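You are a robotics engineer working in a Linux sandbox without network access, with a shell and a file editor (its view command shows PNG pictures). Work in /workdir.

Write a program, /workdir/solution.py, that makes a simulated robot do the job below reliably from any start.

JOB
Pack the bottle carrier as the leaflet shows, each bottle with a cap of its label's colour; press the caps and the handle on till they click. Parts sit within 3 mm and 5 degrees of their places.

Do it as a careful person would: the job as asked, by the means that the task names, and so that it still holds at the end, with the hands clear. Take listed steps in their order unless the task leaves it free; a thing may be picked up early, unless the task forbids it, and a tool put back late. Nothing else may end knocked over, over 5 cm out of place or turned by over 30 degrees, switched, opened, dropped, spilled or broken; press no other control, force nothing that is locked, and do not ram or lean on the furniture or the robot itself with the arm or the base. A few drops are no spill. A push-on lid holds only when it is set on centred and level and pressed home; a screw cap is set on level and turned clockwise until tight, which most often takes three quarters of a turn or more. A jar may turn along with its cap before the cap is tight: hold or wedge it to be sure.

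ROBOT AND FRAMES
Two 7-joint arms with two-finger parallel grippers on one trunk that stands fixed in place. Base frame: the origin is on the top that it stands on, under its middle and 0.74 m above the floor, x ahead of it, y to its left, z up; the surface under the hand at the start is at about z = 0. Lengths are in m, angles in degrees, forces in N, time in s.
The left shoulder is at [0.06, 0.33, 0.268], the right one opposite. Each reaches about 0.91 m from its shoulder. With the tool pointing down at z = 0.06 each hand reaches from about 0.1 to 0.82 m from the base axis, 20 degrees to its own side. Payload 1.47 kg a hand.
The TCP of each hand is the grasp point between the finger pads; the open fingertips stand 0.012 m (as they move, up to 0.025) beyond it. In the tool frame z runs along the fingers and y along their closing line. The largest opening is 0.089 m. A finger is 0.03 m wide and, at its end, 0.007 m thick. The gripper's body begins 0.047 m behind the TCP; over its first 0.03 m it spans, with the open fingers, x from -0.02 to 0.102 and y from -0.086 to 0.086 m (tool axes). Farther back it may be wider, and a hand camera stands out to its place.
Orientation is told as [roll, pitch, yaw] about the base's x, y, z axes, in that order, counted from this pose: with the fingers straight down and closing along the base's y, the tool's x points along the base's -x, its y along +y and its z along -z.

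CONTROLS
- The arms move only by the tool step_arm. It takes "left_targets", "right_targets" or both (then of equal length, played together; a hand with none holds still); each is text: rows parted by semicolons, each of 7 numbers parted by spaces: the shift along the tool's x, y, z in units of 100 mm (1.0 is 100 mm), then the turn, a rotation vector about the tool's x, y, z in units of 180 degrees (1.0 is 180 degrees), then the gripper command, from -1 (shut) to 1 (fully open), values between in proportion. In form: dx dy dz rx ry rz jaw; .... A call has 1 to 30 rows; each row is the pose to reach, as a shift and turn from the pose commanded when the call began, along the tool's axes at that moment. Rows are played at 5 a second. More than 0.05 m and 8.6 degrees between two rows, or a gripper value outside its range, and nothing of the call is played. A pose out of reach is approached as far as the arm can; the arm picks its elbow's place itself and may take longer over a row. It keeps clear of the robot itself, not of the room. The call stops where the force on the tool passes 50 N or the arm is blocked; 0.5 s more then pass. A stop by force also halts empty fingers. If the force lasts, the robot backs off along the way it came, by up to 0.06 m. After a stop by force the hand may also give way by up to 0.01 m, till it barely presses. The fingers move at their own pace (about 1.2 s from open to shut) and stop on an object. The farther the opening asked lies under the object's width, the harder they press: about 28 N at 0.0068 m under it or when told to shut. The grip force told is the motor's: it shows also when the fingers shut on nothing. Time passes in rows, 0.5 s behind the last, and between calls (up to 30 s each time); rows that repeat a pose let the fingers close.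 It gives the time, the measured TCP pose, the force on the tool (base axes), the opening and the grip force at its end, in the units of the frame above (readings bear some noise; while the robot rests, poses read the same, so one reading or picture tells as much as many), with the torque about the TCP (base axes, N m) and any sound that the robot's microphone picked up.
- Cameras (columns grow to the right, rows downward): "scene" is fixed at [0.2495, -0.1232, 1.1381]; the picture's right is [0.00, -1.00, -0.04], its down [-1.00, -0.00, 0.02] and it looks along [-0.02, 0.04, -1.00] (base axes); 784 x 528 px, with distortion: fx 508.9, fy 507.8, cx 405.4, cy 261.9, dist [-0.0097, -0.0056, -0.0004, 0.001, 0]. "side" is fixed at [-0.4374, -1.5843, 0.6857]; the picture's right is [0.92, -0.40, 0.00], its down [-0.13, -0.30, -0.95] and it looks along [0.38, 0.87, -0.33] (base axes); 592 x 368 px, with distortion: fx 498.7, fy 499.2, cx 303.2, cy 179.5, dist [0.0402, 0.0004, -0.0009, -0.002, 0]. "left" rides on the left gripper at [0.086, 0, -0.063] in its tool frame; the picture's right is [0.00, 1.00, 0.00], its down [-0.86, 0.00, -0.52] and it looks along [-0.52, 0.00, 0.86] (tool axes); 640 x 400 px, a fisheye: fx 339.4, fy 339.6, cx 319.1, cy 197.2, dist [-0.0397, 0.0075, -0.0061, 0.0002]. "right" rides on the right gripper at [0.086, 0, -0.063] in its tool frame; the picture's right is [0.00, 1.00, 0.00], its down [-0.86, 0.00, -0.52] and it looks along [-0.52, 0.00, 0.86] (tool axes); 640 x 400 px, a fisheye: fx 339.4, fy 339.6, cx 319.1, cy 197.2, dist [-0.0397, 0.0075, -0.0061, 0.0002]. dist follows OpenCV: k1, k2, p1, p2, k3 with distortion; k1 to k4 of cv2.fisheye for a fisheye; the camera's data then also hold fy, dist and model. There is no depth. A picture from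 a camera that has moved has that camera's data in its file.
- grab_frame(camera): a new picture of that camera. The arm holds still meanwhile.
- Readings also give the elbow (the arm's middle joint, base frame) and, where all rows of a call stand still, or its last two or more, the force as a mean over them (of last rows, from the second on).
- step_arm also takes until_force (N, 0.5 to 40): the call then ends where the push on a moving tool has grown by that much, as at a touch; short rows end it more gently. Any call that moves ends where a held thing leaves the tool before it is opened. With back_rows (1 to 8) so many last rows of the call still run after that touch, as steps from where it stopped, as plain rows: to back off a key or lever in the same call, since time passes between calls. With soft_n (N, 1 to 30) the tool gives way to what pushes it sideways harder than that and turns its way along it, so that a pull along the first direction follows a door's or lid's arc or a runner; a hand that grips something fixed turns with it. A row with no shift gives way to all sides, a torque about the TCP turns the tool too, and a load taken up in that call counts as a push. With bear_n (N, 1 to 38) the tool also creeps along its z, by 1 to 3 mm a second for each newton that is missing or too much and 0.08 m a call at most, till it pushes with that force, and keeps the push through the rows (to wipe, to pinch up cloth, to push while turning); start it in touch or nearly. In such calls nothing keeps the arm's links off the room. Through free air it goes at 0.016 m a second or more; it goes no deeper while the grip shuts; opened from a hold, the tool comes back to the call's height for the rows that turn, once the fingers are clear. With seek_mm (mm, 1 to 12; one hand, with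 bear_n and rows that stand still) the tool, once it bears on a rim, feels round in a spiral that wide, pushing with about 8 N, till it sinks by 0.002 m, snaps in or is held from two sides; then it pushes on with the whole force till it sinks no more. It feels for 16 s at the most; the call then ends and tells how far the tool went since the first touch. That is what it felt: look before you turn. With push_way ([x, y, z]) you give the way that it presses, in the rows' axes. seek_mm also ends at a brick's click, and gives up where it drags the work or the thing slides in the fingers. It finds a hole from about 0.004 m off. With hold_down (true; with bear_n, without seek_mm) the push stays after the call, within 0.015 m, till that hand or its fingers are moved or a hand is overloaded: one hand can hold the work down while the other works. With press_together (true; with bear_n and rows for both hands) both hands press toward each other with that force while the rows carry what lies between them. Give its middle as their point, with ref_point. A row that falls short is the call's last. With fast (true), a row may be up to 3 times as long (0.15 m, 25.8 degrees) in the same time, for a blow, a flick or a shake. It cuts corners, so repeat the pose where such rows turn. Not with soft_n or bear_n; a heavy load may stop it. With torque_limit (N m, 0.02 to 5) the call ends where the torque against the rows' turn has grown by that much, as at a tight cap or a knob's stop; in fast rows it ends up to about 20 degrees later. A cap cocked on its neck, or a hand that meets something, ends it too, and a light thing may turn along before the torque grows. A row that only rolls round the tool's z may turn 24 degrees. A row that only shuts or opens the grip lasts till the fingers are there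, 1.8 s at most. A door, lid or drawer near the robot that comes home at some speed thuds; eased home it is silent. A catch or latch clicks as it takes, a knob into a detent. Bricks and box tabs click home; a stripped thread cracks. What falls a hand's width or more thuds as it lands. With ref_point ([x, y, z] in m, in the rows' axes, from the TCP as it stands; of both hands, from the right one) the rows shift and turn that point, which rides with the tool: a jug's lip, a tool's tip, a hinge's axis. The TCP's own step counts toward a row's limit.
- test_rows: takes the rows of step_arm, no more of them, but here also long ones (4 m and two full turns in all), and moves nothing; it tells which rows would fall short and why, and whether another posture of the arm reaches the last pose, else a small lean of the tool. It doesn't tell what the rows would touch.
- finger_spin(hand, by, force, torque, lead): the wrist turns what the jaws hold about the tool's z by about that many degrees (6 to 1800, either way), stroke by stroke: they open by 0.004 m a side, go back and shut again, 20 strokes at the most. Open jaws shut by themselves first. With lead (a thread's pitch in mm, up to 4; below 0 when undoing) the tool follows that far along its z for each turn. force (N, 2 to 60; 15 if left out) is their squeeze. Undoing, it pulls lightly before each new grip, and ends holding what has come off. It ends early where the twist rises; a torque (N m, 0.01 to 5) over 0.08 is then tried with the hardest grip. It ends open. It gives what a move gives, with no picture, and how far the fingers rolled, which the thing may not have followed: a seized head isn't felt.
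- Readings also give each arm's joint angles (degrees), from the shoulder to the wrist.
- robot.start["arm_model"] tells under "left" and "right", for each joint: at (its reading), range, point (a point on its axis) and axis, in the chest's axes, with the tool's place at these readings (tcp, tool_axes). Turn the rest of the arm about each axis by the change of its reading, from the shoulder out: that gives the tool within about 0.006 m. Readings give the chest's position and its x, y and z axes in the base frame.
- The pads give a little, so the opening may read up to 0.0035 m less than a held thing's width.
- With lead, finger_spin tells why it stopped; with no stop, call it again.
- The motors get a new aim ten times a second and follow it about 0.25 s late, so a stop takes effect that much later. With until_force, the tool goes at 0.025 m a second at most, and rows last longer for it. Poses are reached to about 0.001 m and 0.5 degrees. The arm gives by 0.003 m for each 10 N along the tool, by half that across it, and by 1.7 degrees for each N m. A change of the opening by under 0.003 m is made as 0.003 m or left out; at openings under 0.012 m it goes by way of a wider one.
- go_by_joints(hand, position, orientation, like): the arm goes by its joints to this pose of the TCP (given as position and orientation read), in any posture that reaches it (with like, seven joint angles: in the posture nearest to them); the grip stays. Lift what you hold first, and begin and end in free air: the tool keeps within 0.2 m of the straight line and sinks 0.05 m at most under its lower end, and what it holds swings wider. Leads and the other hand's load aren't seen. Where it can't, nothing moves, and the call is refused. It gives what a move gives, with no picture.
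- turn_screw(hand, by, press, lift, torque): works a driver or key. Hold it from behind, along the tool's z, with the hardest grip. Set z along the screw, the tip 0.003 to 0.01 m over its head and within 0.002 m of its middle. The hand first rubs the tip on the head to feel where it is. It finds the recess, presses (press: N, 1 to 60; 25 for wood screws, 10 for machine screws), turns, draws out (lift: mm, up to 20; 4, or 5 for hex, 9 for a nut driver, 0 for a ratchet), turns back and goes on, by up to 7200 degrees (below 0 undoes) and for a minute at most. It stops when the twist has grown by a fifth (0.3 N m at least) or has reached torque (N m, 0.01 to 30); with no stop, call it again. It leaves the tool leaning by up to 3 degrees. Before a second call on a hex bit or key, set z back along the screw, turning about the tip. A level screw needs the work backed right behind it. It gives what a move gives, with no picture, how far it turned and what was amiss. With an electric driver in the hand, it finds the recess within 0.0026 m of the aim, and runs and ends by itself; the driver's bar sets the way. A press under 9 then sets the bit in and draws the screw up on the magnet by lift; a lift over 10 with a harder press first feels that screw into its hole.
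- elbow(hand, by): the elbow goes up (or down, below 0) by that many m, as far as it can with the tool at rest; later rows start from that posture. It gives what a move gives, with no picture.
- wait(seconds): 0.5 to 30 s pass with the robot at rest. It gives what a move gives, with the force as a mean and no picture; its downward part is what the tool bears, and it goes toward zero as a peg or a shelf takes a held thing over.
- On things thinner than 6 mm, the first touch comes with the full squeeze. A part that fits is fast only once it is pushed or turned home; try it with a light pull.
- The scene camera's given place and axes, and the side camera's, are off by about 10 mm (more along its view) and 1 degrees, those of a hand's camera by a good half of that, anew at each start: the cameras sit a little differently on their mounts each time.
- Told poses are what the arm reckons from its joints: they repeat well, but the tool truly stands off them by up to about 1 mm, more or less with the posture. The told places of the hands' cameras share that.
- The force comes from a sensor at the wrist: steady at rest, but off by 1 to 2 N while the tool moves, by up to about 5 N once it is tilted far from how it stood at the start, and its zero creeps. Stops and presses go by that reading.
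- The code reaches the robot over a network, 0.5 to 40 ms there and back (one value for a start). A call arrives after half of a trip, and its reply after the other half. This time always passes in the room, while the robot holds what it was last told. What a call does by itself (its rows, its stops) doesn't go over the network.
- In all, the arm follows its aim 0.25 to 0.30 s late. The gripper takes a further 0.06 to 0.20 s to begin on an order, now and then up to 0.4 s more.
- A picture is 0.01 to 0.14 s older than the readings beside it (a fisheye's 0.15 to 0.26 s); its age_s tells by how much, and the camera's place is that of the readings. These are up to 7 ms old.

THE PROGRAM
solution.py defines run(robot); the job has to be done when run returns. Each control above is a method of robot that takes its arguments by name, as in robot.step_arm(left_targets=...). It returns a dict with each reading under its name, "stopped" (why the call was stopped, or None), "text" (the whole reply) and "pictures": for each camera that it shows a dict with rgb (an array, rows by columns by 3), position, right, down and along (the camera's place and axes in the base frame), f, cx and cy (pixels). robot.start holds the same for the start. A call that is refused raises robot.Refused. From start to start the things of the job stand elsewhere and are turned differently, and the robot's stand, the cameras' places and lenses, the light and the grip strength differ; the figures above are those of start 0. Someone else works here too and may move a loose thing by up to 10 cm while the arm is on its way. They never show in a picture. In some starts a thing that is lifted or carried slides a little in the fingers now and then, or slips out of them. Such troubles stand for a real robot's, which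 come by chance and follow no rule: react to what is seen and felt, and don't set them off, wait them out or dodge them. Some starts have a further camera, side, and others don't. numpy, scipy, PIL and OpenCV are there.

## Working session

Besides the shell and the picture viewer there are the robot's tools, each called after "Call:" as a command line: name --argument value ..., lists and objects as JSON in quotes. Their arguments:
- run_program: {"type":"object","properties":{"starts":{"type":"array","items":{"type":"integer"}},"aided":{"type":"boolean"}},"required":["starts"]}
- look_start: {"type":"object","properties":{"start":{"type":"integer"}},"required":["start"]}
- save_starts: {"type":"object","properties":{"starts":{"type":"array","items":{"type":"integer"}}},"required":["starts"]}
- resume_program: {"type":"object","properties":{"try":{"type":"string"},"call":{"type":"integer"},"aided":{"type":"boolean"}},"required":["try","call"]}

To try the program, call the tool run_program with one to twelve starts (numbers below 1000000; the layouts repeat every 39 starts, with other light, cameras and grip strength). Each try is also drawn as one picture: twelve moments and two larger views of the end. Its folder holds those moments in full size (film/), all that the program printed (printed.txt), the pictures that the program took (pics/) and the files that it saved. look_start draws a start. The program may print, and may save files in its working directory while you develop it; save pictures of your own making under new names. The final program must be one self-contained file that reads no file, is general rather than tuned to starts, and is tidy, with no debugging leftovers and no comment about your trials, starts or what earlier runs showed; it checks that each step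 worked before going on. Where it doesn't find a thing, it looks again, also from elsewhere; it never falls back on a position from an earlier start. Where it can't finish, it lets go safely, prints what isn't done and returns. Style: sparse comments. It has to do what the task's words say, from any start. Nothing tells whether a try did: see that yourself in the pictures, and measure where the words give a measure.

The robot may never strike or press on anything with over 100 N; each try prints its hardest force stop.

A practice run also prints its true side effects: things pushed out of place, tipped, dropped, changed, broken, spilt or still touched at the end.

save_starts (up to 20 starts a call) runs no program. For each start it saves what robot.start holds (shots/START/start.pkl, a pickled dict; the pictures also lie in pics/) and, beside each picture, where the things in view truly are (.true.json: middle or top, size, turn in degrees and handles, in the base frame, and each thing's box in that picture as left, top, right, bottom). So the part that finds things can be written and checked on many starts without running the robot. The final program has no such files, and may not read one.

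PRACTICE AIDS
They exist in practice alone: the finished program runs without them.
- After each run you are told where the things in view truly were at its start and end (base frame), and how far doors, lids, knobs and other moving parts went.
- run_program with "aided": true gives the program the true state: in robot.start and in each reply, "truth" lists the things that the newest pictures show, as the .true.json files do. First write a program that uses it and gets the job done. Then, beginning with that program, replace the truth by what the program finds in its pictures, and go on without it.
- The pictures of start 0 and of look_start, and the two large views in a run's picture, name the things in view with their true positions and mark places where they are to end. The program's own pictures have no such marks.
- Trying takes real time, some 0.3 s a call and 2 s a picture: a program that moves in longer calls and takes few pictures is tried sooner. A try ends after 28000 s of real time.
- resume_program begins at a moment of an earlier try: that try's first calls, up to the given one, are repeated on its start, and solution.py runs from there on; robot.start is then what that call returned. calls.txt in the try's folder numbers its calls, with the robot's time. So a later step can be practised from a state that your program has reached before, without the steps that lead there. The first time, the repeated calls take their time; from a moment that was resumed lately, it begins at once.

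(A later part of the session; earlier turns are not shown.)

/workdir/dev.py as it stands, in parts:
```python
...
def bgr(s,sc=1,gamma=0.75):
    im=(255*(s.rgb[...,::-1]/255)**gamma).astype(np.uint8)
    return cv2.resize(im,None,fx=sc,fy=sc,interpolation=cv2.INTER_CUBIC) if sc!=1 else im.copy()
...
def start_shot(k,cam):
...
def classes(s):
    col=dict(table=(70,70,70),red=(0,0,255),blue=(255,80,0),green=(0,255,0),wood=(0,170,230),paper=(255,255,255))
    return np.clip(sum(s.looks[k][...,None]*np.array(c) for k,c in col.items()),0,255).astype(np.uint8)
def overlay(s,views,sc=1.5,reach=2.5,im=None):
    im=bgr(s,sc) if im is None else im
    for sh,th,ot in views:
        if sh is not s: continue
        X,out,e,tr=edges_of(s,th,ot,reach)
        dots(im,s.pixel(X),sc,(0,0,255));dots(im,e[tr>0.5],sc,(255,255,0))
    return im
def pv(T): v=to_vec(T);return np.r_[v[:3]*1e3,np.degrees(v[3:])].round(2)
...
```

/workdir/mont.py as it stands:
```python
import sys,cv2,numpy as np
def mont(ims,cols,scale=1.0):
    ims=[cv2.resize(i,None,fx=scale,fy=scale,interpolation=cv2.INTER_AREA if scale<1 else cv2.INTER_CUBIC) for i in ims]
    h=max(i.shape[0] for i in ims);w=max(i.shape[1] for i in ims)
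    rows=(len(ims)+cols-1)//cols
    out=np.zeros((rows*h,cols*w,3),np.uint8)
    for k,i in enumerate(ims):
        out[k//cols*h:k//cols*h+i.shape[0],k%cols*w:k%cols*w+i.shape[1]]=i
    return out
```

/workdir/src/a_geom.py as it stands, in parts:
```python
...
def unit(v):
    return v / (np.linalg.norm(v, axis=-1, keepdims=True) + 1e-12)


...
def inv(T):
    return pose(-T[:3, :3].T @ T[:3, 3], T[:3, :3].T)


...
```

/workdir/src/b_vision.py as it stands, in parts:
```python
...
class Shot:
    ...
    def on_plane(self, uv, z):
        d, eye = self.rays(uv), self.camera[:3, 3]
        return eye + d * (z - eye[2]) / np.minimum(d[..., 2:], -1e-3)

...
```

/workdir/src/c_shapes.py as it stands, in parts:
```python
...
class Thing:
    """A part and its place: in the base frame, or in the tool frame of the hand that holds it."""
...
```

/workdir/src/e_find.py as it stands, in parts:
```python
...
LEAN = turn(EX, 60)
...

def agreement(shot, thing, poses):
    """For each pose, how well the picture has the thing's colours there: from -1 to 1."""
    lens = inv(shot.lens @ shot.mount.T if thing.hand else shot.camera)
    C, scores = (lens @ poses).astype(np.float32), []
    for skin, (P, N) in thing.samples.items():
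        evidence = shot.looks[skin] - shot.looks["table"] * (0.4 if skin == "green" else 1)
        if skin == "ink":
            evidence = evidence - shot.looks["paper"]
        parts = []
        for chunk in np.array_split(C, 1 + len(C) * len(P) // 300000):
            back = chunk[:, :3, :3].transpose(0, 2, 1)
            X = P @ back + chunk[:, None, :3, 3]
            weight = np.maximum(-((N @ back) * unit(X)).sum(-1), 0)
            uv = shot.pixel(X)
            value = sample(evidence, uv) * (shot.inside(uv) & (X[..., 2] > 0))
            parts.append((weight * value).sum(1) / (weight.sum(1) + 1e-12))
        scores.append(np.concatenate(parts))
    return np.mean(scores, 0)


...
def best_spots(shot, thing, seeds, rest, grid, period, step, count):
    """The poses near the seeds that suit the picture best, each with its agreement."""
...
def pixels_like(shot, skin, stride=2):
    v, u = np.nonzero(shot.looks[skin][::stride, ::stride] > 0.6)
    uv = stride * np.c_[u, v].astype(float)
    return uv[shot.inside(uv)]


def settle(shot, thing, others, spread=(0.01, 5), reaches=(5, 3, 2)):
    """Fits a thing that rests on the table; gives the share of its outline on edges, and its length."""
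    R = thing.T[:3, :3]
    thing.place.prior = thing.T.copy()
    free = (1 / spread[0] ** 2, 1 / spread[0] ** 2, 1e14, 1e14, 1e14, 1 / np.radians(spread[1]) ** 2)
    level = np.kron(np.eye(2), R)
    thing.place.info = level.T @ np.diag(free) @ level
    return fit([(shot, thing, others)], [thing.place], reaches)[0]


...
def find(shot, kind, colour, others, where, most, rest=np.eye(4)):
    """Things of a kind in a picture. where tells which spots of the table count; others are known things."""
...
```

```bash
cd /workdir && cat dev.py t6.py t11.py exb2.py
```

```text
import glob,pickle,sys,time
exec(''.join(open(f).read() for f in sorted(glob.glob('/workdir/src/[a-y]_*.py'))))
from mont import mont
def load(run,h,mount=None):
    L=pickle.load(open(glob.glob(f'/workdir/runs/{run}*/log.pkl')[0],'rb'));out=[];last=None;cmd=None
    mount=mount or Guess(np.eye(4),(0.006,)*3+(0.6,)*3)
    for n,k,r in L:
        if n=='grab_frame':
            if h in r['pictures']:
                s=Shot(r['pictures'][h],mount,h if h in HANDS else None,read_pose(last,h) if h in HANDS else None,last.get(h+'_finger_gap',0));s.rgb=r['pictures'][h]['rgb'].astype(np.float32);s.read=last;s.cmd=cmd;out.append(s)
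        else:
            last=r
            if 'cmd' in r: cmd=pose(*r['cmd'])
    return out
def bgr(s,sc=1,gamma=0.75):
    im=(255*(s.rgb[...,::-1]/255)**gamma).astype(np.uint8)
    return cv2.resize(im,None,fx=sc,fy=sc,interpolation=cv2.INTER_CUBIC) if sc!=1 else im.copy()
def dots(im,uv,sc,col):
    for u in uv:
        if np.all(abs(u)<5000): cv2.circle(im,tuple(np.round(((u+0.5)*sc-0.5)*16).astype(int)),12,col,-1,cv2.LINE_AA,4)
np.set_printoptions(suppress=True,precision=2,linewidth=200)
def rect(s,O,A,B,ar,br,res=0.00025,step=0.01,gamma=0.7):
    a=np.arange(ar[0],ar[1],res);b=np.arange(br[1],br[0],-res)
    P=np.array(O)+a[None,:,None]*np.array(A)+b[:,None,None]*np.array(B)
    uv=s.project(P).astype(np.float32)
    im=cv2.remap(bgr(s,1,gamma),uv[...,0],uv[...,1],cv2.INTER_CUBIC)
    if not step: return im
    ov=im.copy()
    for v in np.arange(np.ceil(ar[0]/step),ar[1]/step)*step:
        x=int(round((v-ar[0])/res));cv2.line(ov,(x,0),(x,im.shape[0]),(255,255,0),1);cv2.putText(im,'%d'%round(v*1e3),(x+1,10),0,0.35,(0,255,255))
    for v in np.arange(np.ceil(br[0]/step),br[1]/step)*step:
        y=int(round((br[1]-v)/res));cv2.line(ov,(0,y),(im.shape[1],y),(255,255,0),1);cv2.putText(im,'%d'%round(v*1e3),(0,y-1),0,0.35,(0,255,255))
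    return cv2.addWeighted(im,0.75,ov,0.25,0)

import json
def start_shot(k,cam):
    st=pickle.load(open(f'/workdir/shots/{k}/start.pkl','rb'));hand=cam if cam in HANDS else None
    s=Shot(st['pictures'][cam],Guess(np.eye(4),(0.004,)*3+(0.5,)*3 if hand else (0.01,0.01,0.015,1,1,1)),hand,read_pose(st,cam) if hand else None,st.get(cam+'_finger_gap',0))
    s.rgb=st['pictures'][cam]['rgb'].astype(np.float32);s.st=st
    s.truth={}
    for c in st['pictures']:
        for t in json.load(open(f'/workdir/shots/{k}/pics/000_{c}.true.json'))['things']: s.truth[(t['name'],*t['centre'])]=t
    s.truth=list(s.truth.values())
    return s
def classes(s):
    col=dict(table=(70,70,70),red=(0,0,255),blue=(255,80,0),green=(0,255,0),wood=(0,170,230),paper=(255,255,255))
    return np.clip(sum(s.looks[k][...,None]*np.array(c) for k,c in col.items()),0,255).astype(np.uint8)
def overlay(s,views,sc=1.5,reach=2.5,im=None):
    im=bgr(s,sc) if im is None else im
    for sh,th,ot in views:
        if sh is not s: continue
        X,out,e,tr=edges_of(s,th,ot,reach)
        dots(im,s.pixel(X),sc,(0,0,255));dots(im,e[tr>0.5],sc,(255,255,0))
    return im
def pv(T): v=to_vec(T);return np.r_[v[:3]*1e3,np.degrees(v[3:])].round(2)
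def sd(g): v=np.sqrt(np.diag(g.cover));return np.r_[v[:3]*1e3,np.degrees(v[3:])].round(2)
from dev import *
def calib(S,T0,fingers=True,only=None):
    mount=S[0].mount;C=Thing('carrier',T=T0);C.place.expect((0.01,0.01,0.001,0.0,0.0,3))
    V=[(s,C,[fingers_in(s)]) for s in S];F=[(s,fingers_in(s),[]) for s in (only or S)] if fingers else []
    t=time.time();fit(V+F,[mount,C.place],(20,12,7,4));sh=fit(V+F,[mount,C.place]+[s.error for s in S],(3,2.5))
    print('mount',pv(mount.T),sd(mount),'C',pv(C.T),'t',round(time.time()-t,2));print(np.array(sh).T)
    return V+F
if __name__=='__main__':
  for fing in (False,True):
    S=load('003','right')[:7];V=calib(S,planar(0.279,-0.111,-97),fing)
    A=load('004','left');V2=calib(A[10:16],planar(0.279,-0.111,-97),fing,A[10:21])
  for s in S: print(pv(s.error.T))
  cv2.imwrite('v/a.png',mont([overlay(S[0],V),overlay(S[3],V),overlay(A[12],V2),overlay(A[18],V2)],2))
from dev import *
o=[];res={}
for k in range(39):
    s=start_shot(k,'scene');t=time.time()
    f=find(s,'leaflet',None,[],lambda P:np.hypot(P[:,0],P[:,1])<1.2,1,LEAN)
    if f:
        L=f[0];print(k,pv(L.T@inv(LEAN))[[0,1,5]],round(L.score,2),round(L.share,2),L.length,round(time.time()-t,1));res[k]=L.T
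        o.append(rect(s,L.T[:3,3],L.T[:3,0],L.T[:3,1],(-0.22,0.22),(-0.01,0.31),0.0016,0))
    else: print(k,'none');o.append(cv2.resize(bgr(s),(275,200)))
pickle.dump(res,open('leaf.pkl','wb'))
cv2.imwrite('v/a.png',mont(o,7))
import pickle
LOG=[]
class A:
    last=None
    def __init__(s,robot,name):
        s.r=robot;s.n=name
        if A.last is None: A.last=robot.start;LOG.append(('start',None,robot.start))
        s.aim=s.pose;s.jaw=1.0
    @property
    def pose(s): return read_pose(A.last,s.n)
    @property
    def F(s): return np.array(A.last[s.n+'_wrist_force'])
    def call(s,name,**k):
        try: r=getattr(s.r,name)(**k)
        except s.r.Refused as e:
            print('REFUSED',name,e);return None
        LOG.append((name,k,r))
        if 'left_position' in r: A.last=r
        return r
    def show(s,tag):
        r=A.last;n=s.n
        extra=[l[:200] for l in r['text'].split('\n') if not l.startswith(('left','right','chest','time','stopped in'))]
        print(len(LOG)-1,tag,'t',r['time'],'p',r[n+'_position'],r[n+'_orientation'],'F',r[n+'_wrist_force'],'M',r[n+'_wrist_torque'],'gap',r[n+'_finger_gap'],r[n+'_finger_force'],'|',(r['stopped'] or '')[:75],extra)
    def play(s,path,tag='',**k):
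        for i in range(0,len(path),30):
            rows=[];a0=s.aim
            for T in path[i:i+30]:
                v=to_vec(inv(s.aim)@T);rows.append(' '.join('%.5f'%x for x in [*v[:3]*10,*v[3:]/np.pi,s.jaw]))
            r=s.call('step_arm',**{s.n+'_targets':'; '.join(rows)},**k)
            if r is None: return r
            s.aim=path[i:i+30][-1]
            if r['stopped'] and "row's line" in r['stopped']:
                c=[a0]+path[i:i+30];c=[blend(a,b,u) for a,b in zip(c,c[1:]) for u in np.linspace(0,1,21)]
                s.aim=min(c,key=lambda T:apart(T,s.pose)[0]);break
            if r['stopped'] or k.get('bear_n') or k.get('soft_n'):
                s.aim=s.pose;break
        if tag: s.show(tag)
        return r
    def go(s,T,tag='',step=0.045,hold=0,gap=None,**k):
        if gap is not None: s.jaw=float(np.clip(gap/0.0444-1,-1,1))
        d,a=apart(s.aim,T);n=int(max(1,np.ceil(d/step),np.ceil(a/8)))
        return s.play([blend(s.aim,T,i/n) for i in range(1,n+1)]+[T]*hold,tag,**k)
    def grip(s,gap,tag=''): return s.go(s.aim,tag,gap=gap)
    def pic(s,cam=None): return s.call('grab_frame',camera=cam or s.n)
def down(T): return T@pose(R=DOWN)
def save(): pickle.dump(LOG,open('log.pkl','wb'))
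def truth(r,name): return [t for t in r['truth'] if t['name']==name]
```

View /workdir/start0/pics/000_scene.png

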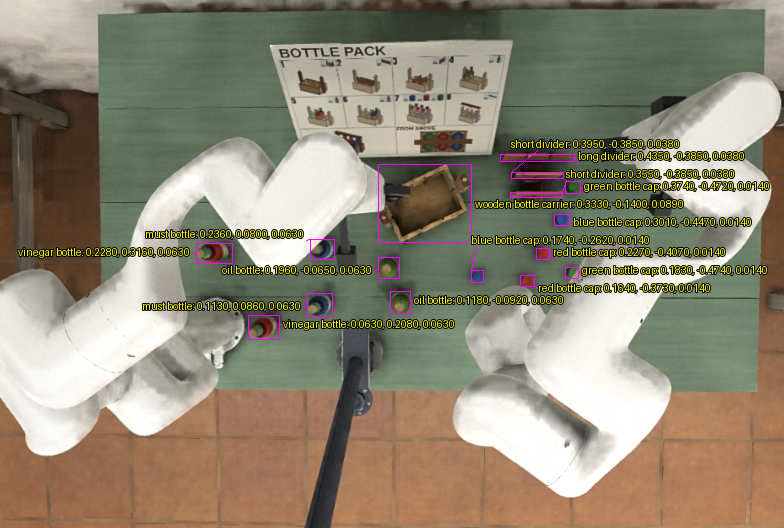

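```bash
cd /workdir && cat shots/0/pics/000_scene.true.json | head -c 2500; echo; cat mont.py; ls runs runs/013*; cat > t12.py <<'E'
from dev import *
o=[]
for k in range(20):
    s=start_shot(k,'scene');im=bgr(s,0.5);cv2.putText(im,str(k),(5,20),0,0.7,(0,255,255),2);o.append(im)
cv2.imwrite('v/a.png',mont(o,4))
o=[]
for k in range(20,39):
    s=start_shot(k,'scene');im=bgr(s,0.5);cv2.putText(im,str(k),(5,20),0,0.7,(0,255,255),2);o.append(im)
cv2.imwrite('v/b.png',mont(o,4))
E
python t12.py
```

```text
{"time_s": 0.0, "things": [{"name": "wooden bottle carrier", "centre": [0.333, -0.14, 0.089], "size": [0.186, 0.109, 0.178], "yaw": 115.0, "tilt": 0, "foot_top_z": [0.0, 0.178], "box": [378, 164, 471, 242]}, {"name": "long divider", "centre": [0.435, -0.385, 0.038], "size": [0.147, 0.005, 0.06], "yaw": -90.0, "tilt": 0, "foot_top_z": [0.008, 0.068], "box": [500, 154, 574, 161]}, {"name": "short divider", "centre": [0.355, -0.385, 0.038], "size": [0.098, 0.005, 0.06], "yaw": -90.0, "tilt": 0, "foot_top_z": [0.008, 0.068], "box": [510, 192, 562, 197]}, {"name": "short divider", "centre": [0.395, -0.385, 0.038], "size": [0.098, 0.005, 0.06], "yaw": -90.0, "tilt": 0, "foot_top_z": [0.008, 0.068], "box": [511, 172, 563, 178]}, {"name": "oil bottle", "centre": [0.118, -0.092, 0.063], "size": [0.042, 0.042, 0.125], "yaw": -134.0, "tilt": 0, "foot_top_z": [0.0, 0.125], "box": [390, 291, 410, 313]}, {"name": "oil bottle", "centre": [0.196, -0.065, 0.063], "size": [0.042, 0.042, 0.125], "yaw": 6.0, "tilt": 0, "foot_top_z": [0.0, 0.125], "box": [378, 257, 399, 278]}, {"name": "vinegar bottle", "centre": [0.063, 0.208, 0.063], "size": [0.042, 0.042, 0.125], "yaw": -114.0, "tilt": 0, "foot_top_z": [0.0, 0.125], "box": [248, 315, 279, 339]}, {"name": "vinegar bottle", "centre": [0.228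, 0.316, 0.063], "size": [0.042, 0.042, 0.125], "yaw": -30.0, "tilt": 0, "foot_top_z": [0.0, 0.125], "box": [196, 243, 232, 263]}, {"name": "must bottle", "centre": [0.236, 0.08, 0.063], "size": [0.042, 0.042, 0.125], "yaw": -143.0, "tilt": 0, "foot_top_z": [0.0, 0.125], "box": [310, 239, 334, 259]}, {"name": "must bottle", "centre": [0.113, 0.086, 0.063], "size": [0.042, 0.042, 0.125], "yaw": 110.0, "tilt": 0, "foot_top_z": [0.0, 0.125], "box": [307, 293, 332, 316]}, {"name": "green bottle cap", "centre": [0.183, -0.474, 0.014], "size": [0.024, 0.024, 0.027], "yaw": -101.0, "tilt": 0, "foot_top_z": [0.0, 0.027], "box": [565, 267, 578, 278]}, {"name": "green bottle cap", "centre": [0.374, -0.472, 0.014], "size": [0.024, 0.024, 0.027], "yaw": -118.0, "tilt": 0, "foot_top_z": [0.0, 0.027], "box": [565, 181, 580, 193]}, {"name": "red bottle cap", "centre": [0.227, -0.407, 0.014], "size": [0.024, 0.024, 0.027], "yaw": -15.0, "tilt": 0, "foot_top_z": [0.0, 0.027], "box": [536, 248, 549, 259]}, {"name": "red bottle cap", "centre": [0.164, -0.373, 0.014], "size": [0.024, 0.024, 0.027], "yaw": 82.0, "tilt": 0, "foot_top_z": [0.0, 0.027], "box": [520, 275, 534, 286]}, {"name": "blue bottle cap", "ce
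import sys,cv2,numpy as np
def mont(ims,cols,scale=1.0):
    ims=[cv2.resize(i,None,fx=scale,fy=scale,interpolation=cv2.INTER_AREA if scale<1 else cv2.INTER_CUBIC) for i in ims]
    h=max(i.shape[0] for i in ims);w=max(i.shape[1] for i in ims)
    rows=(len(ims)+cols-1)//cols
    out=np.zeros((rows*h,cols*w,3),np.uint8)
    for k,i in enumerate(ims):
        out[k//cols*h:k//cols*h+i.shape[0],k%cols*w:k%cols*w+i.shape[1]]=i
    return out
runs:
003_start13
004_start13
005_start13
006_start13
007_start13
008_start13
009_start13
010_start13
011_start13
012_start13
013_start13

runs/013_start13:
calls.txt
film
film.png
log.pkl
pics
printed.txt
solution.py
```

View /workdir/v/a.png

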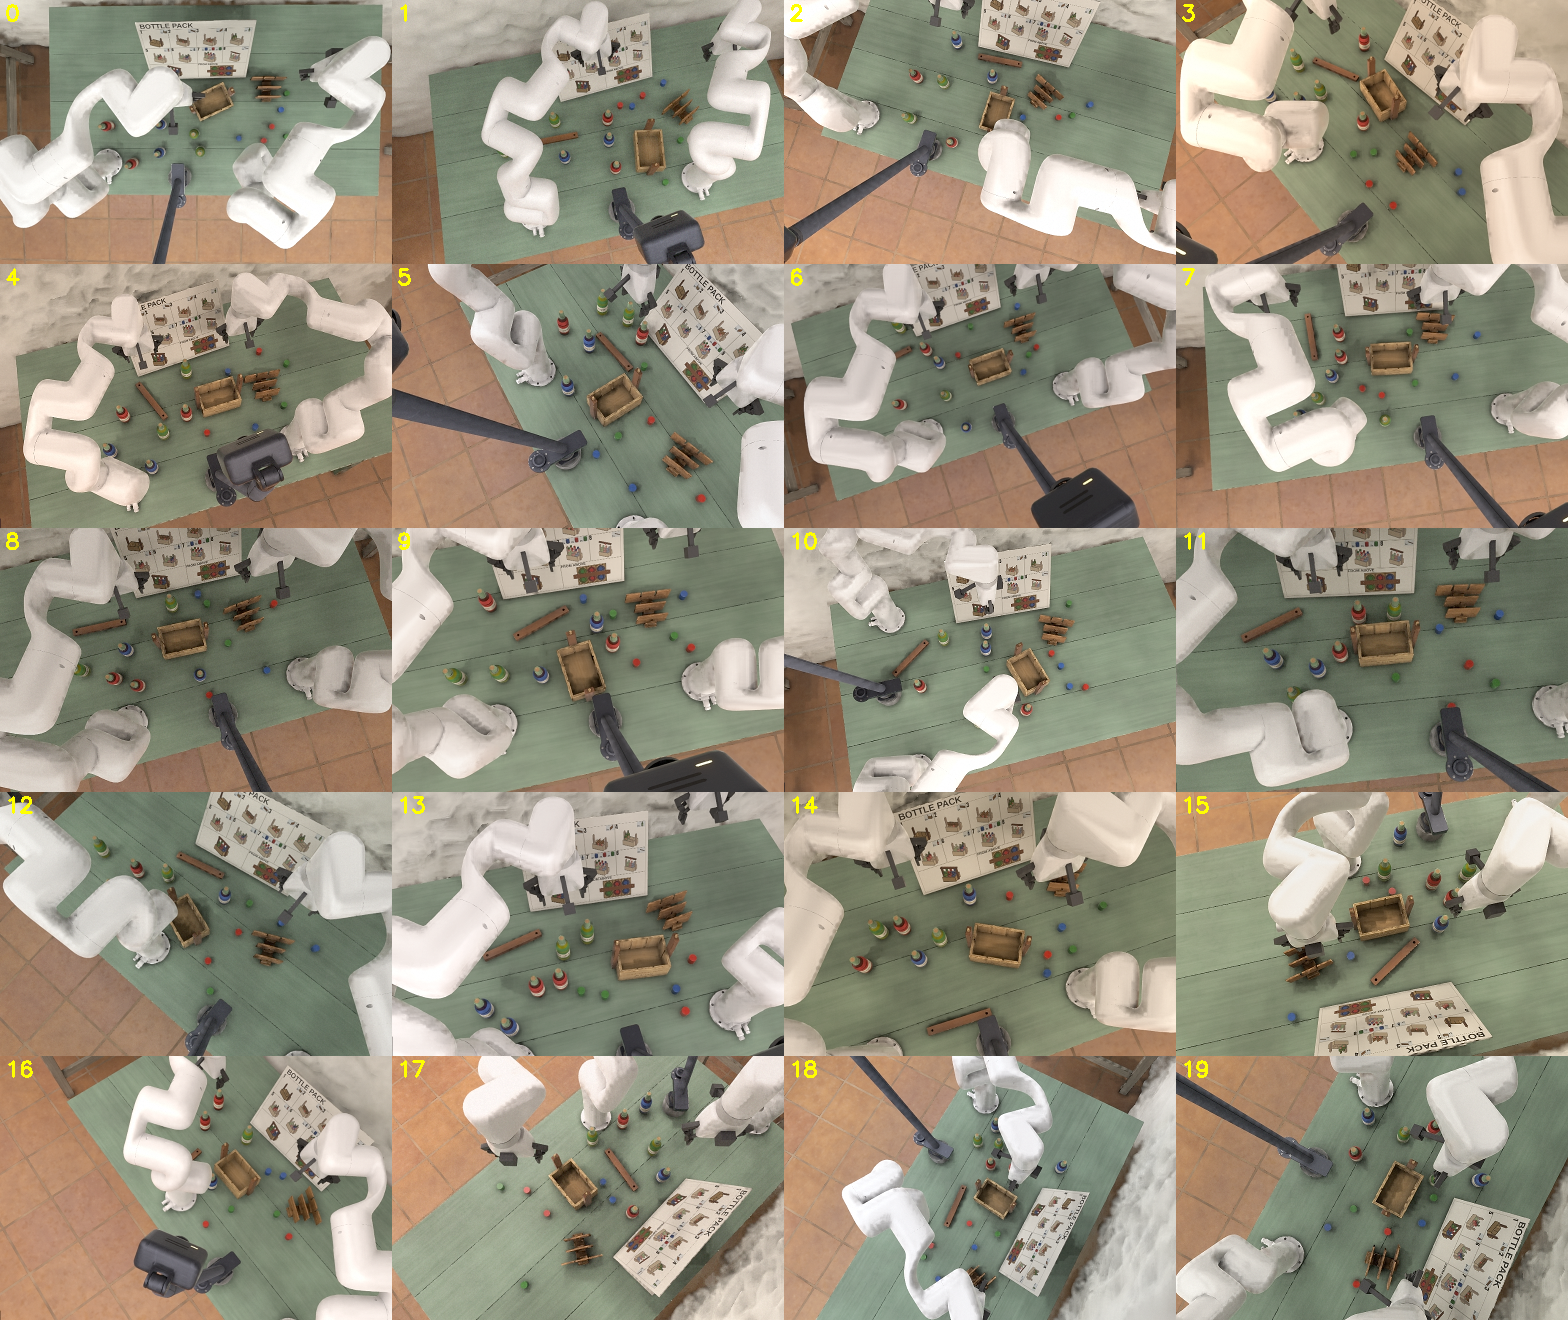

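View /workdir/v/b.png

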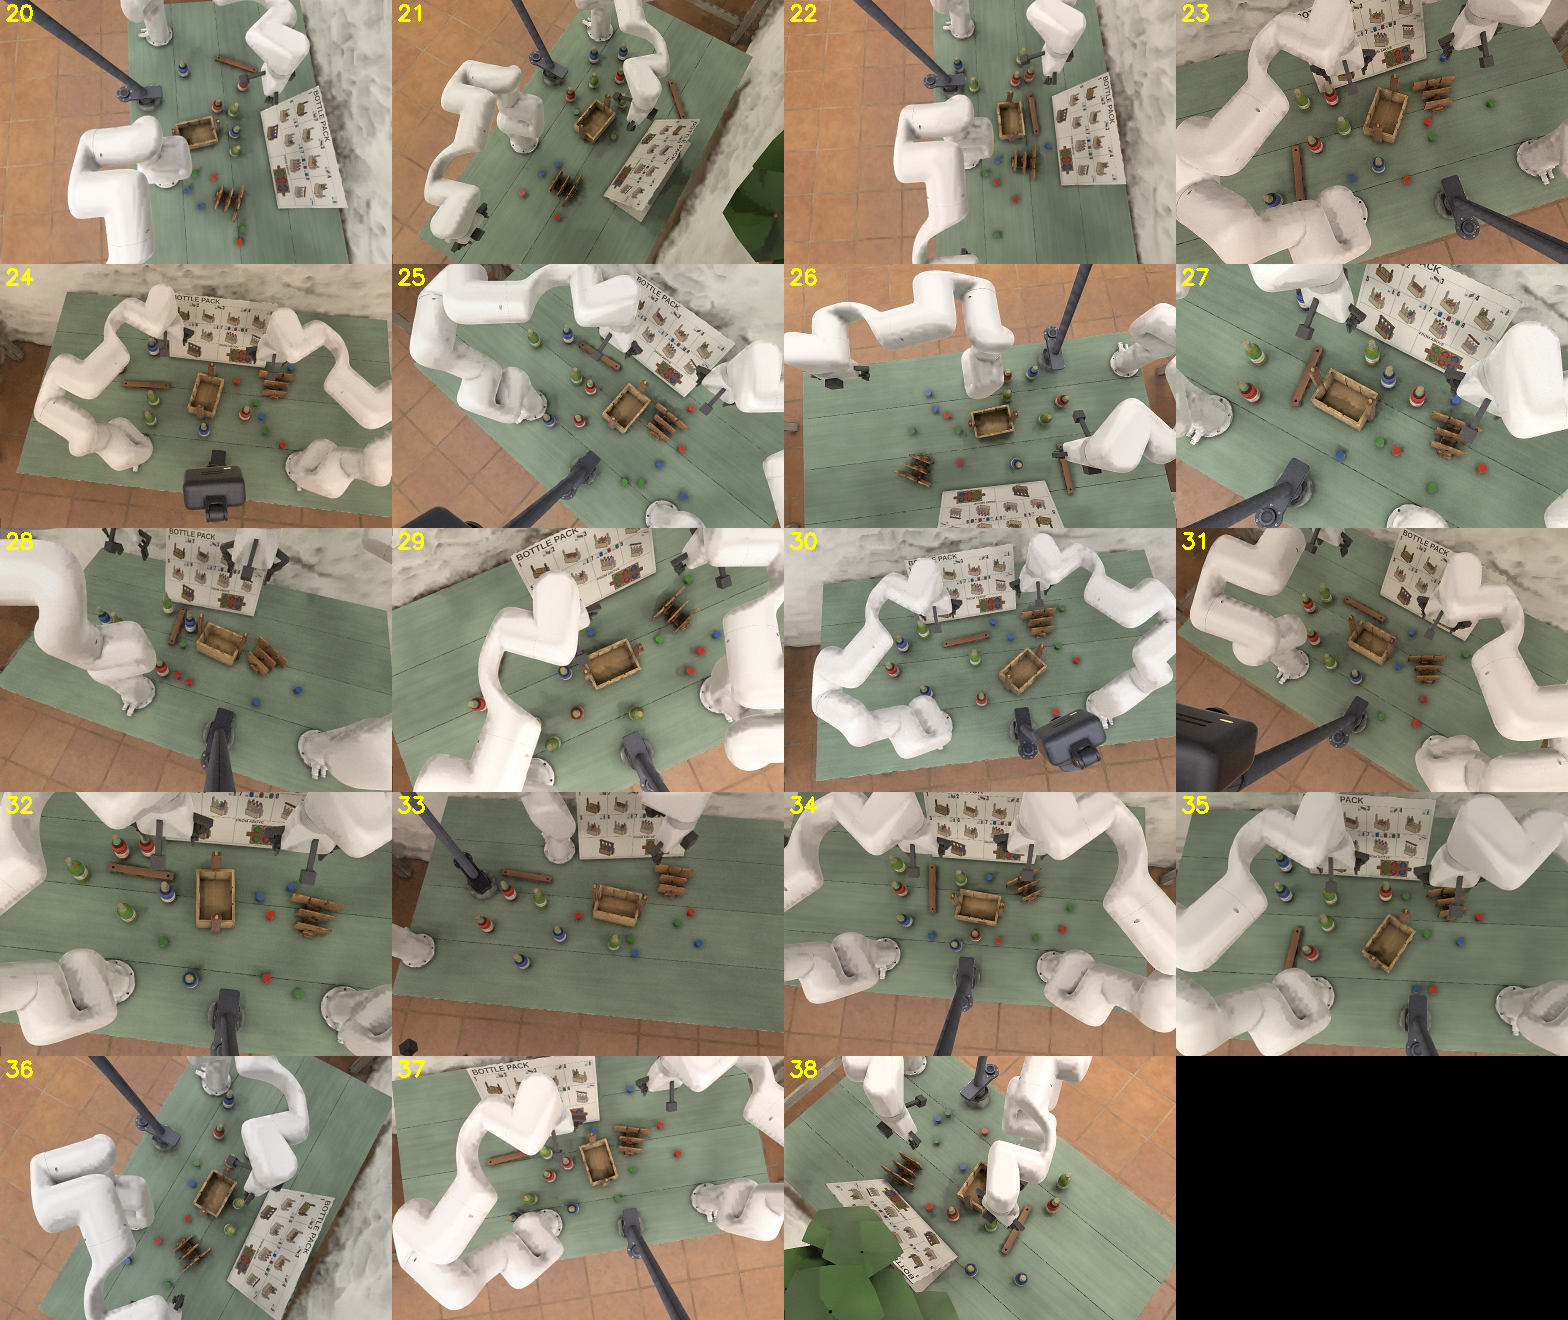

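```bash
cd /workdir && cat > t13.py <<'E'
from dev import *
o=[]
for k in [7,15,16,21,31,32,37,38]:
    s=start_shot(k,'scene');t=time.time()
    grid, period, step, height = SEARCH['leaflet'];model=Thing('leaflet')
    seeds=s.on_plane(pixels_like(s,'table'),0);seeds=seeds[np.hypot(seeds[:,0],seeds[:,1])<1.2]
    B=best_spots(s,model,seeds,LEAN,grid,period,step,7)
    im=bgr(s);print(k)
    for sc,T in B[:3]:
        th=Thing('leaflet',None,T);sh,n=settle(s,th,[]);print('  ',round(sc,2),pv(T@inv(LEAN))[[0,1,5]],round(sh,2),n,round(agreement(s,model,th.T[None])[0],2))
    th=Thing('leaflet',None,B[0][1]);im=overlay(s,[(s,th,[])],1,5)
    o+= [im,classes(s)]
cv2.imwrite('v/a.png',mont(o,4,0.55))
E
python t13.py
```

```text
7
   0.51 [-87.5 142.5  89. ] 0.01 250 0.5
   0.51 [ -68.75  850.   -152.5 ] 0.0 150 0.51
   0.5 [-75.   403.75  90.  ] 0.0 201 0.49
15
   0.81 [ 515.  -310.   -91.5] 0.83 311 0.79
   0.5 [ -60.  -427.5  -67. ] 0.0 337 -0.02
   0.42 [-115.   -511.25 -135.5 ] 0.13 338 0.4
16
   0.51 [-90. 475.  96.] 0.01 286 0.49
   0.5 [-78.75 700.    84.5 ] 0.0 266 0.5
   0.5 [-65.   803.75  90.  ] 0.0 256 0.5
21
   0.86 [ 463.75 -157.5   -94.  ] 0.57 270 0.83
   0.51 [-132.5   60.    81. ] 0.02 162 0.5
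   0.48 [721.25 161.25 -90.  ] 0.04 211 0.48
31
   0.5 [-60. 375.  90.] 0.02 254 0.5
   0.5 [ 675. -365.   40.] 0.16 270 0.5
   0.49 [-63.75 503.75  92.5 ] 0.01 196 0.47
32
   0.49 [701.25 -92.5   94.5 ] 0.07 372 0.47
   0.49 [700. -20.  97.] 0.04 374 0.49
   0.49 [690.  75.  94.] 0.09 342 0.48
37
   0.53 [-101.25 -273.75  104.5 ] 0.0 211 0.53
   0.52 [-96.25 138.75  85.5 ] 0.03 192 0.52
   0.51 [-125.   -67.5   98.5] 0.02 229 0.5
38
   0.58 [-90. 450.  96.] 0.0 250 0.57
   0.5 [-75.  557.5  93. ] 0.0 213 0.5
   0.48 [728.75 210.    61.5 ] 0.04 318 0.42
```

View /workdir/v/a.png

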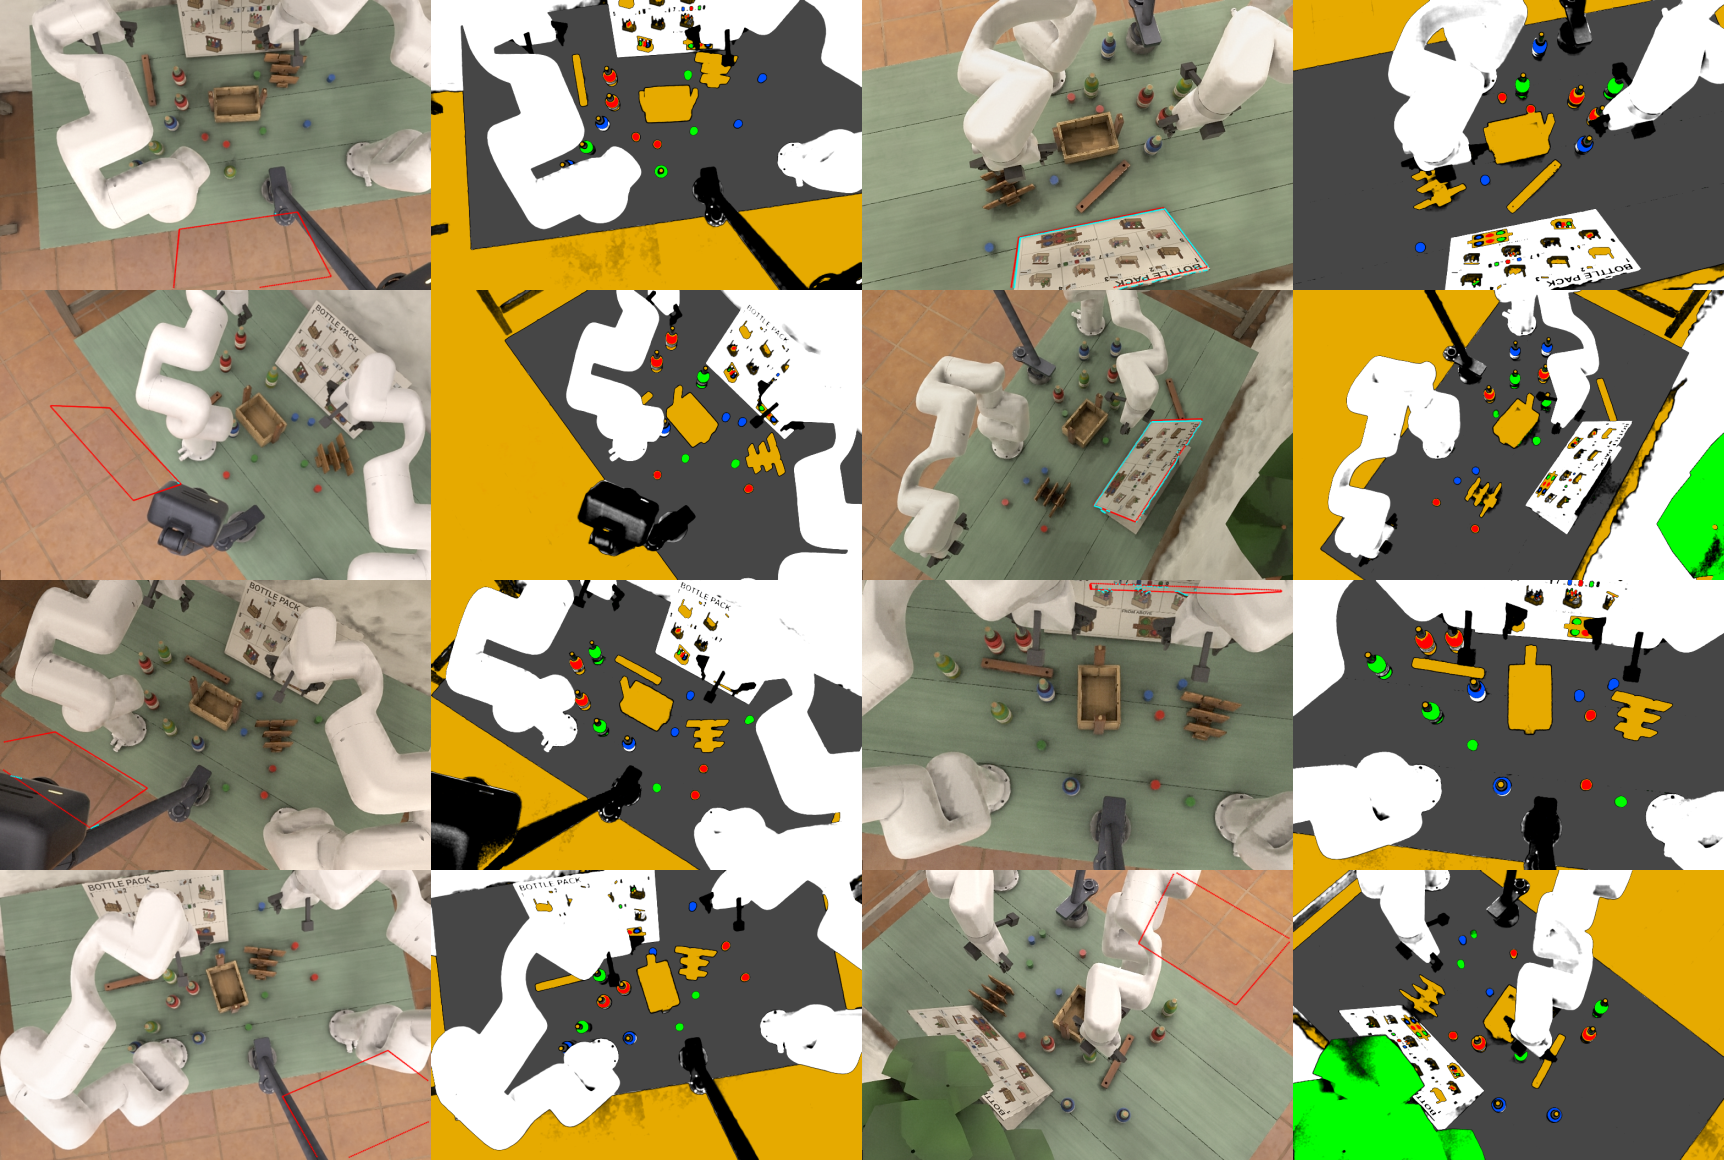

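```bash
cd /workdir && python - <<'E'
import re
p='src/e_find.py';s=open(p).read()
s=s.replace('''        evidence = shot.looks[skin] - shot.looks["table"] * (0.4 if skin == "green" else 1)
        if skin == "ink":
            evidence = evidence - shot.looks["paper"]
''','''        evidence = shot.looks[skin] - sum(k * shot.looks[other] for other, k in AGAINST[skin].items())
''')
s=s.replace('''

def agreement(''','''
AGAINST = {"wood": {"table": 1}, "green": {"table": 0.4}, "red": {"table": 1}, "blue": {"table": 1},
           "paper": {"table": 1, "wood": 1}, "ink": {"table": 1, "paper": 0.5}, "black": {"table": 1}}


def agreement(''',1)
s=s.replace('''def settle(''','''def table_in(shot):
    """A test for whether spots lie on the part of the table that the picture shows."""
    top = cv2.morphologyEx((shot.looks["table"] > 0.7).astype(np.uint8), cv2.MORPH_OPEN, np.ones((7, 7)))
    v, u = np.nonzero(top[::4, ::4])
    P = shot.on_plane(4.0 * np.c_[u, v], 0.0)[:, :2]
    P = P[np.hypot(*P.T) < 1.3]
    if len(P) < 20:
        return lambda Q: np.zeros(len(Q), bool)
    hull = cv2.convexHull(np.float32(P))[:, 0]
    out = unit(np.roll(hull, -1, 0) - hull)[:, ::-1] * (1, -1)
    return lambda Q: (Q[:, :2] @ out.T < (hull * out).sum(1)).all(1) & (np.hypot(Q[:, 0], Q[:, 1]) < 1.1)


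def settle(''',1)
open(p,'w').write(s)
E
cat > t14.py <<'E'
from dev import *
import sys
cams=sys.argv[1].split(',')
res={}
for k in range(39):
  for cam in cams:
    s=start_shot(k,cam);t=time.time()
    f=find(s,'leaflet',None,[],table_in(s),1,LEAN)
    if f:
        L=f[0];print(k,cam,pv(L.T@inv(LEAN))[[0,1,5]],round(L.score,2),round(L.share,2),L.length,round(time.time()-t,1));res[k,cam]=L.T
    else: print(k,cam,'none',round(time.time()-t,1))
pickle.dump(res,open('leaf_%s.pkl'%cams[0],'wb'))
E
export OMP_NUM_THREADS=1; python t14.py scene > o1.txt & python t14.py left,right > o2.txt; wait; cat o1.txt o2.txt | sort -n -s -k1,1 | paste - - - | tr -s ' '
```

```text
0 scene [455.1 -65.22 -89.62] 0.75 0.63 258 2.2	0 left [430.95 -85.02 -89.63] 0.76 0.56 412 1.7	0 right [442.07 -73.48 -89. ] 0.68 0.6 276 1.0
1 scene [519.17 -70.67 -85.48] 0.71 0.52 246 2.2	1 left [519.03 -75.6 -86.14] 0.81 0.48 548 1.0	1 right [510.02 -60.9 -85.8 ] 0.54 0.63 196 0.9
2 scene [ 537.29 -298.07 -85.29] 0.77 0.71 148 2.5	2 left [ 523.18 -283. -86.19] 0.8 0.45 464 1.2	2 right [ 519.51 -266.15 -86.57] 0.41 0.49 135 2.0
3 scene [526.95 194.13 -86.8 ] 0.55 0.54 250 1.9	3 left [540.75 184.32 -86.73] 0.72 0.41 272 1.8	3 right [542.67 191.55 -86.9 ] 0.75 0.48 342 1.6
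4 scene [518.6 -2.57 -83.88] 0.75 0.51 242 2.2	4 left [530.42 -4.24 -85.33] 0.7 0.6 348 1.3	4 right [528.59 11.3 -85.69] 0.68 0.61 277 1.3
5 scene none 2.0	5 left [515.07 85.85 -88.71] 0.65 0.55 306 1.4	5 right [515.04 92.38 -88.35] 0.65 0.72 286 1.2
6 scene [521.13 44.58 -89.16] 0.7 0.57 155 2.3	6 left [514.78 19.05 -89.42] 0.67 0.57 363 1.4	6 right none 1.4
7 scene [525.13 31.2 -94.72] 0.39 0.73 139 2.3	7 left [527. 33.6 -94.12] 0.74 0.4 278 1.1	7 right [518.22 41.29 -94.59] 0.72 0.68 307 1.6
8 scene [518.43 -20.46 -92.35] 0.66 0.63 166 2.0	8 left [515.59 -17.17 -91.83] 0.73 0.57 335 1.4	8 right [504.19 -10.53 -91.4 ] 0.67 0.45 338 1.7
9 scene [486.45 50.05 -92.14] 0.46 0.72 177 2.3	9 left [464.65 33.29 -92.59] 0.82 0.55 373 1.5	9 right [468.14 44.27 -92.75] 0.79 0.56 388 1.2
10 scene [561.68 234.36 -3.48] 0.73 0.58 238 2.4	10 left [553.84 233.39 -3.53] 0.69 0.7 418 1.2	10 right none 1.4
11 scene [512.68 257.24 -91.94] 0.51 0.74 189 2.1	11 left [489.43 238.72 -93.15] 0.69 0.65 349 1.1	11 right [485.96 241.37 -93.79] 0.69 0.73 326 1.2
12 scene [520.16 262.25 -83.3 ] 0.8 0.53 221 2.1	12 left [507.86 260.43 -81.49] 0.49 0.52 149 1.9	12 right [505.59 266.92 -82. ] 0.71 0.6 368 1.4
13 scene [556.95 -17.65 -95.92] 0.64 0.45 294 2.0	13 left [540.03 -18.81 -94.98] 0.71 0.59 278 1.5	13 right [539.28 -9.57 -94.28] 0.75 0.59 436 0.9
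14 scene [ 499.84 -119.88 -89.84] 0.77 0.58 251 1.9	14 left [ 533. -165.27 -88.54] 0.8 0.39 427 1.1	14 right [ 530.23 -146.7 -88.74] 0.72 0.53 246 2.0
15 scene [ 518.3 -306.37 -91.75] 0.79 0.83 311 2.2	15 left [ 538.69 -287.91 -91.59] 0.67 0.67 294 1.4	15 right [ 538.84 -290.33 -91.4 ] 0.67 0.62 275 1.3
16 scene [540.14 228.3 -86.78] 0.58 0.49 238 2.0	16 left [508.94 207.47 -86.39] 0.7 0.56 322 1.3	16 right [520.69 214.17 -85.56] 0.75 0.5 335 1.5
17 scene [463.94 -89.24 -42.27] 0.78 0.64 320 2.3	17 left [ 480.7 -116.42 -42.34] 0.8 0.5 449 1.4	17 right none 1.4
18 scene [501.91 -88.46 -89.6 ] 0.8 0.72 256 2.3	18 left [ 503.33 -129.87 -89.99] 0.69 0.54 412 1.6	18 right [ 494.8 -129.39 -90.44] 0.76 0.51 389 1.0
19 scene none 1.7	19 left [ 500.86 -105.83 -85.85] 0.77 0.48 352 1.6	19 right [497.55 -90.39 -85.69] 0.72 0.55 368 1.1
20 scene [ 487.94 -334.82 -87.18] 0.8 0.81 256 1.9	20 left [ 508.4 -306.51 -87.39] 0.71 0.57 376 1.1	20 right none 1.5
21 scene [ 464.36 -164.12 -93.91] 0.84 0.57 270 2.5	21 left [ 502.73 -149.33 -93.49] 0.67 0.71 408 1.0	21 right [ 501.4 -147.62 -93.77] 0.7 0.86 122 1.2
22 scene [ 491.97 -287.74 -90.55] 0.8 0.82 234 2.1	22 left [ 475.29 -271.55 -90.61] 0.64 0.51 381 1.2	22 right none 1.7
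23 scene [506.29 107.96 -87.11] 0.65 0.45 213 2.2	23 left [516.74 102.01 -86.39] 0.6 0.69 318 1.1	23 right [521.13 111.52 -86.25] 0.66 0.53 277 1.1
24 scene [483.59 27.64 -90.39] 0.77 0.5 242 2.2	24 left [490.33 32.78 -90.82] 0.64 0.55 384 1.2	24 right [479.66 46.89 -91.22] 0.69 0.54 339 1.2
25 scene [494.12 67.73 -90.08] 0.64 0.33 262 1.9	25 left [492.23 80.64 -91.59] 0.7 0.61 289 1.2	25 right [490.63 102.18 -91.57] 0.76 0.58 343 0.8
26 scene [ 495.71 -338.03 -92.28] 0.63 1.0 157 2.2	26 left [ 492.43 -332.58 -91.94] 0.76 0.43 407 1.1	26 right none 1.6
27 scene [507.15 -82.75 -90.08] 0.77 0.34 278 1.5	27 left [512.15 -98.77 -91.25] 0.64 0.69 314 1.2	27 right [514.7 -91.16 -91.45] 0.65 0.55 296 1.2
28 scene [553.92 193.66 -85.75] 0.8 0.45 198 2.5	28 left [526.45 178.66 -85.32] 0.71 0.62 320 0.8	28 right [531.6 190.81 -85.54] 0.73 0.51 321 1.4
29 scene [ 520.45 -112.82 -86.61] 0.6 0.71 240 1.6	29 left [ 520.26 -106.72 -86.8 ] 0.69 0.66 326 1.4	29 right [ 515.23 -100.01 -86.67] 0.69 0.59 337 1.0
30 scene [535.95 138.48 -87.28] 0.69 0.57 238 2.0	30 left [525.47 149.15 -86.58] 0.71 0.61 289 1.2	30 right [529.44 148.08 -87.74] 0.71 0.67 285 0.9
31 scene [541.64 -19.2 -92.66] 0.51 0.36 237 1.8	31 left [522.97 -11.72 -90.69] 0.66 0.6 262 0.9	31 right [511.12 -11.27 -87.84] 0.68 0.39 286 1.2
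32 scene none 1.5	32 left [515.3 20.84 -89.8 ] 0.66 0.61 336 1.4	32 right [527.26 27.52 -88.72] 0.69 0.54 286 1.3
33 scene [303.43 511.17 53.44] 0.46 0.68 166 2.3	33 left none 1.1	33 right none 0.5
34 scene [477.48 -13.41 -89.71] 0.58 0.51 175 1.6	34 left [477.41 -25.86 -89.91] 0.64 0.55 343 1.2	34 right [480.48 -29.37 -89.36] 0.71 0.57 408 1.3
35 scene [513.88 178.99 -91.84] 0.64 0.53 249 1.6	35 left [504.73 182.66 -91.7 ] 0.7 0.64 308 1.2	35 right [505.55 191.17 -91.29] 0.74 0.42 315 1.6
36 scene [ 495.77 -173.92 -87.02] 0.77 0.48 274 1.6	36 left [ 496.87 -161.8 -86.33] 0.59 0.78 325 1.3	36 right [ 490.57 -166.13 -86.15] 0.69 0.6 279 1.0
37 scene none 1.8	37 left [452.81 247.73 -91.22] 0.74 0.58 328 1.4	37 right [461.59 262.91 -91.89] 0.53 0.73 241 0.9
38 scene [534.92 166.34 -93.67] 0.69 0.54 314 1.9	38 left [523.06 177.03 -95.06] 0.61 0.62 268 1.1	38 right [524.37 183.85 -94.13] 0.61 0.65 302 1.2
```

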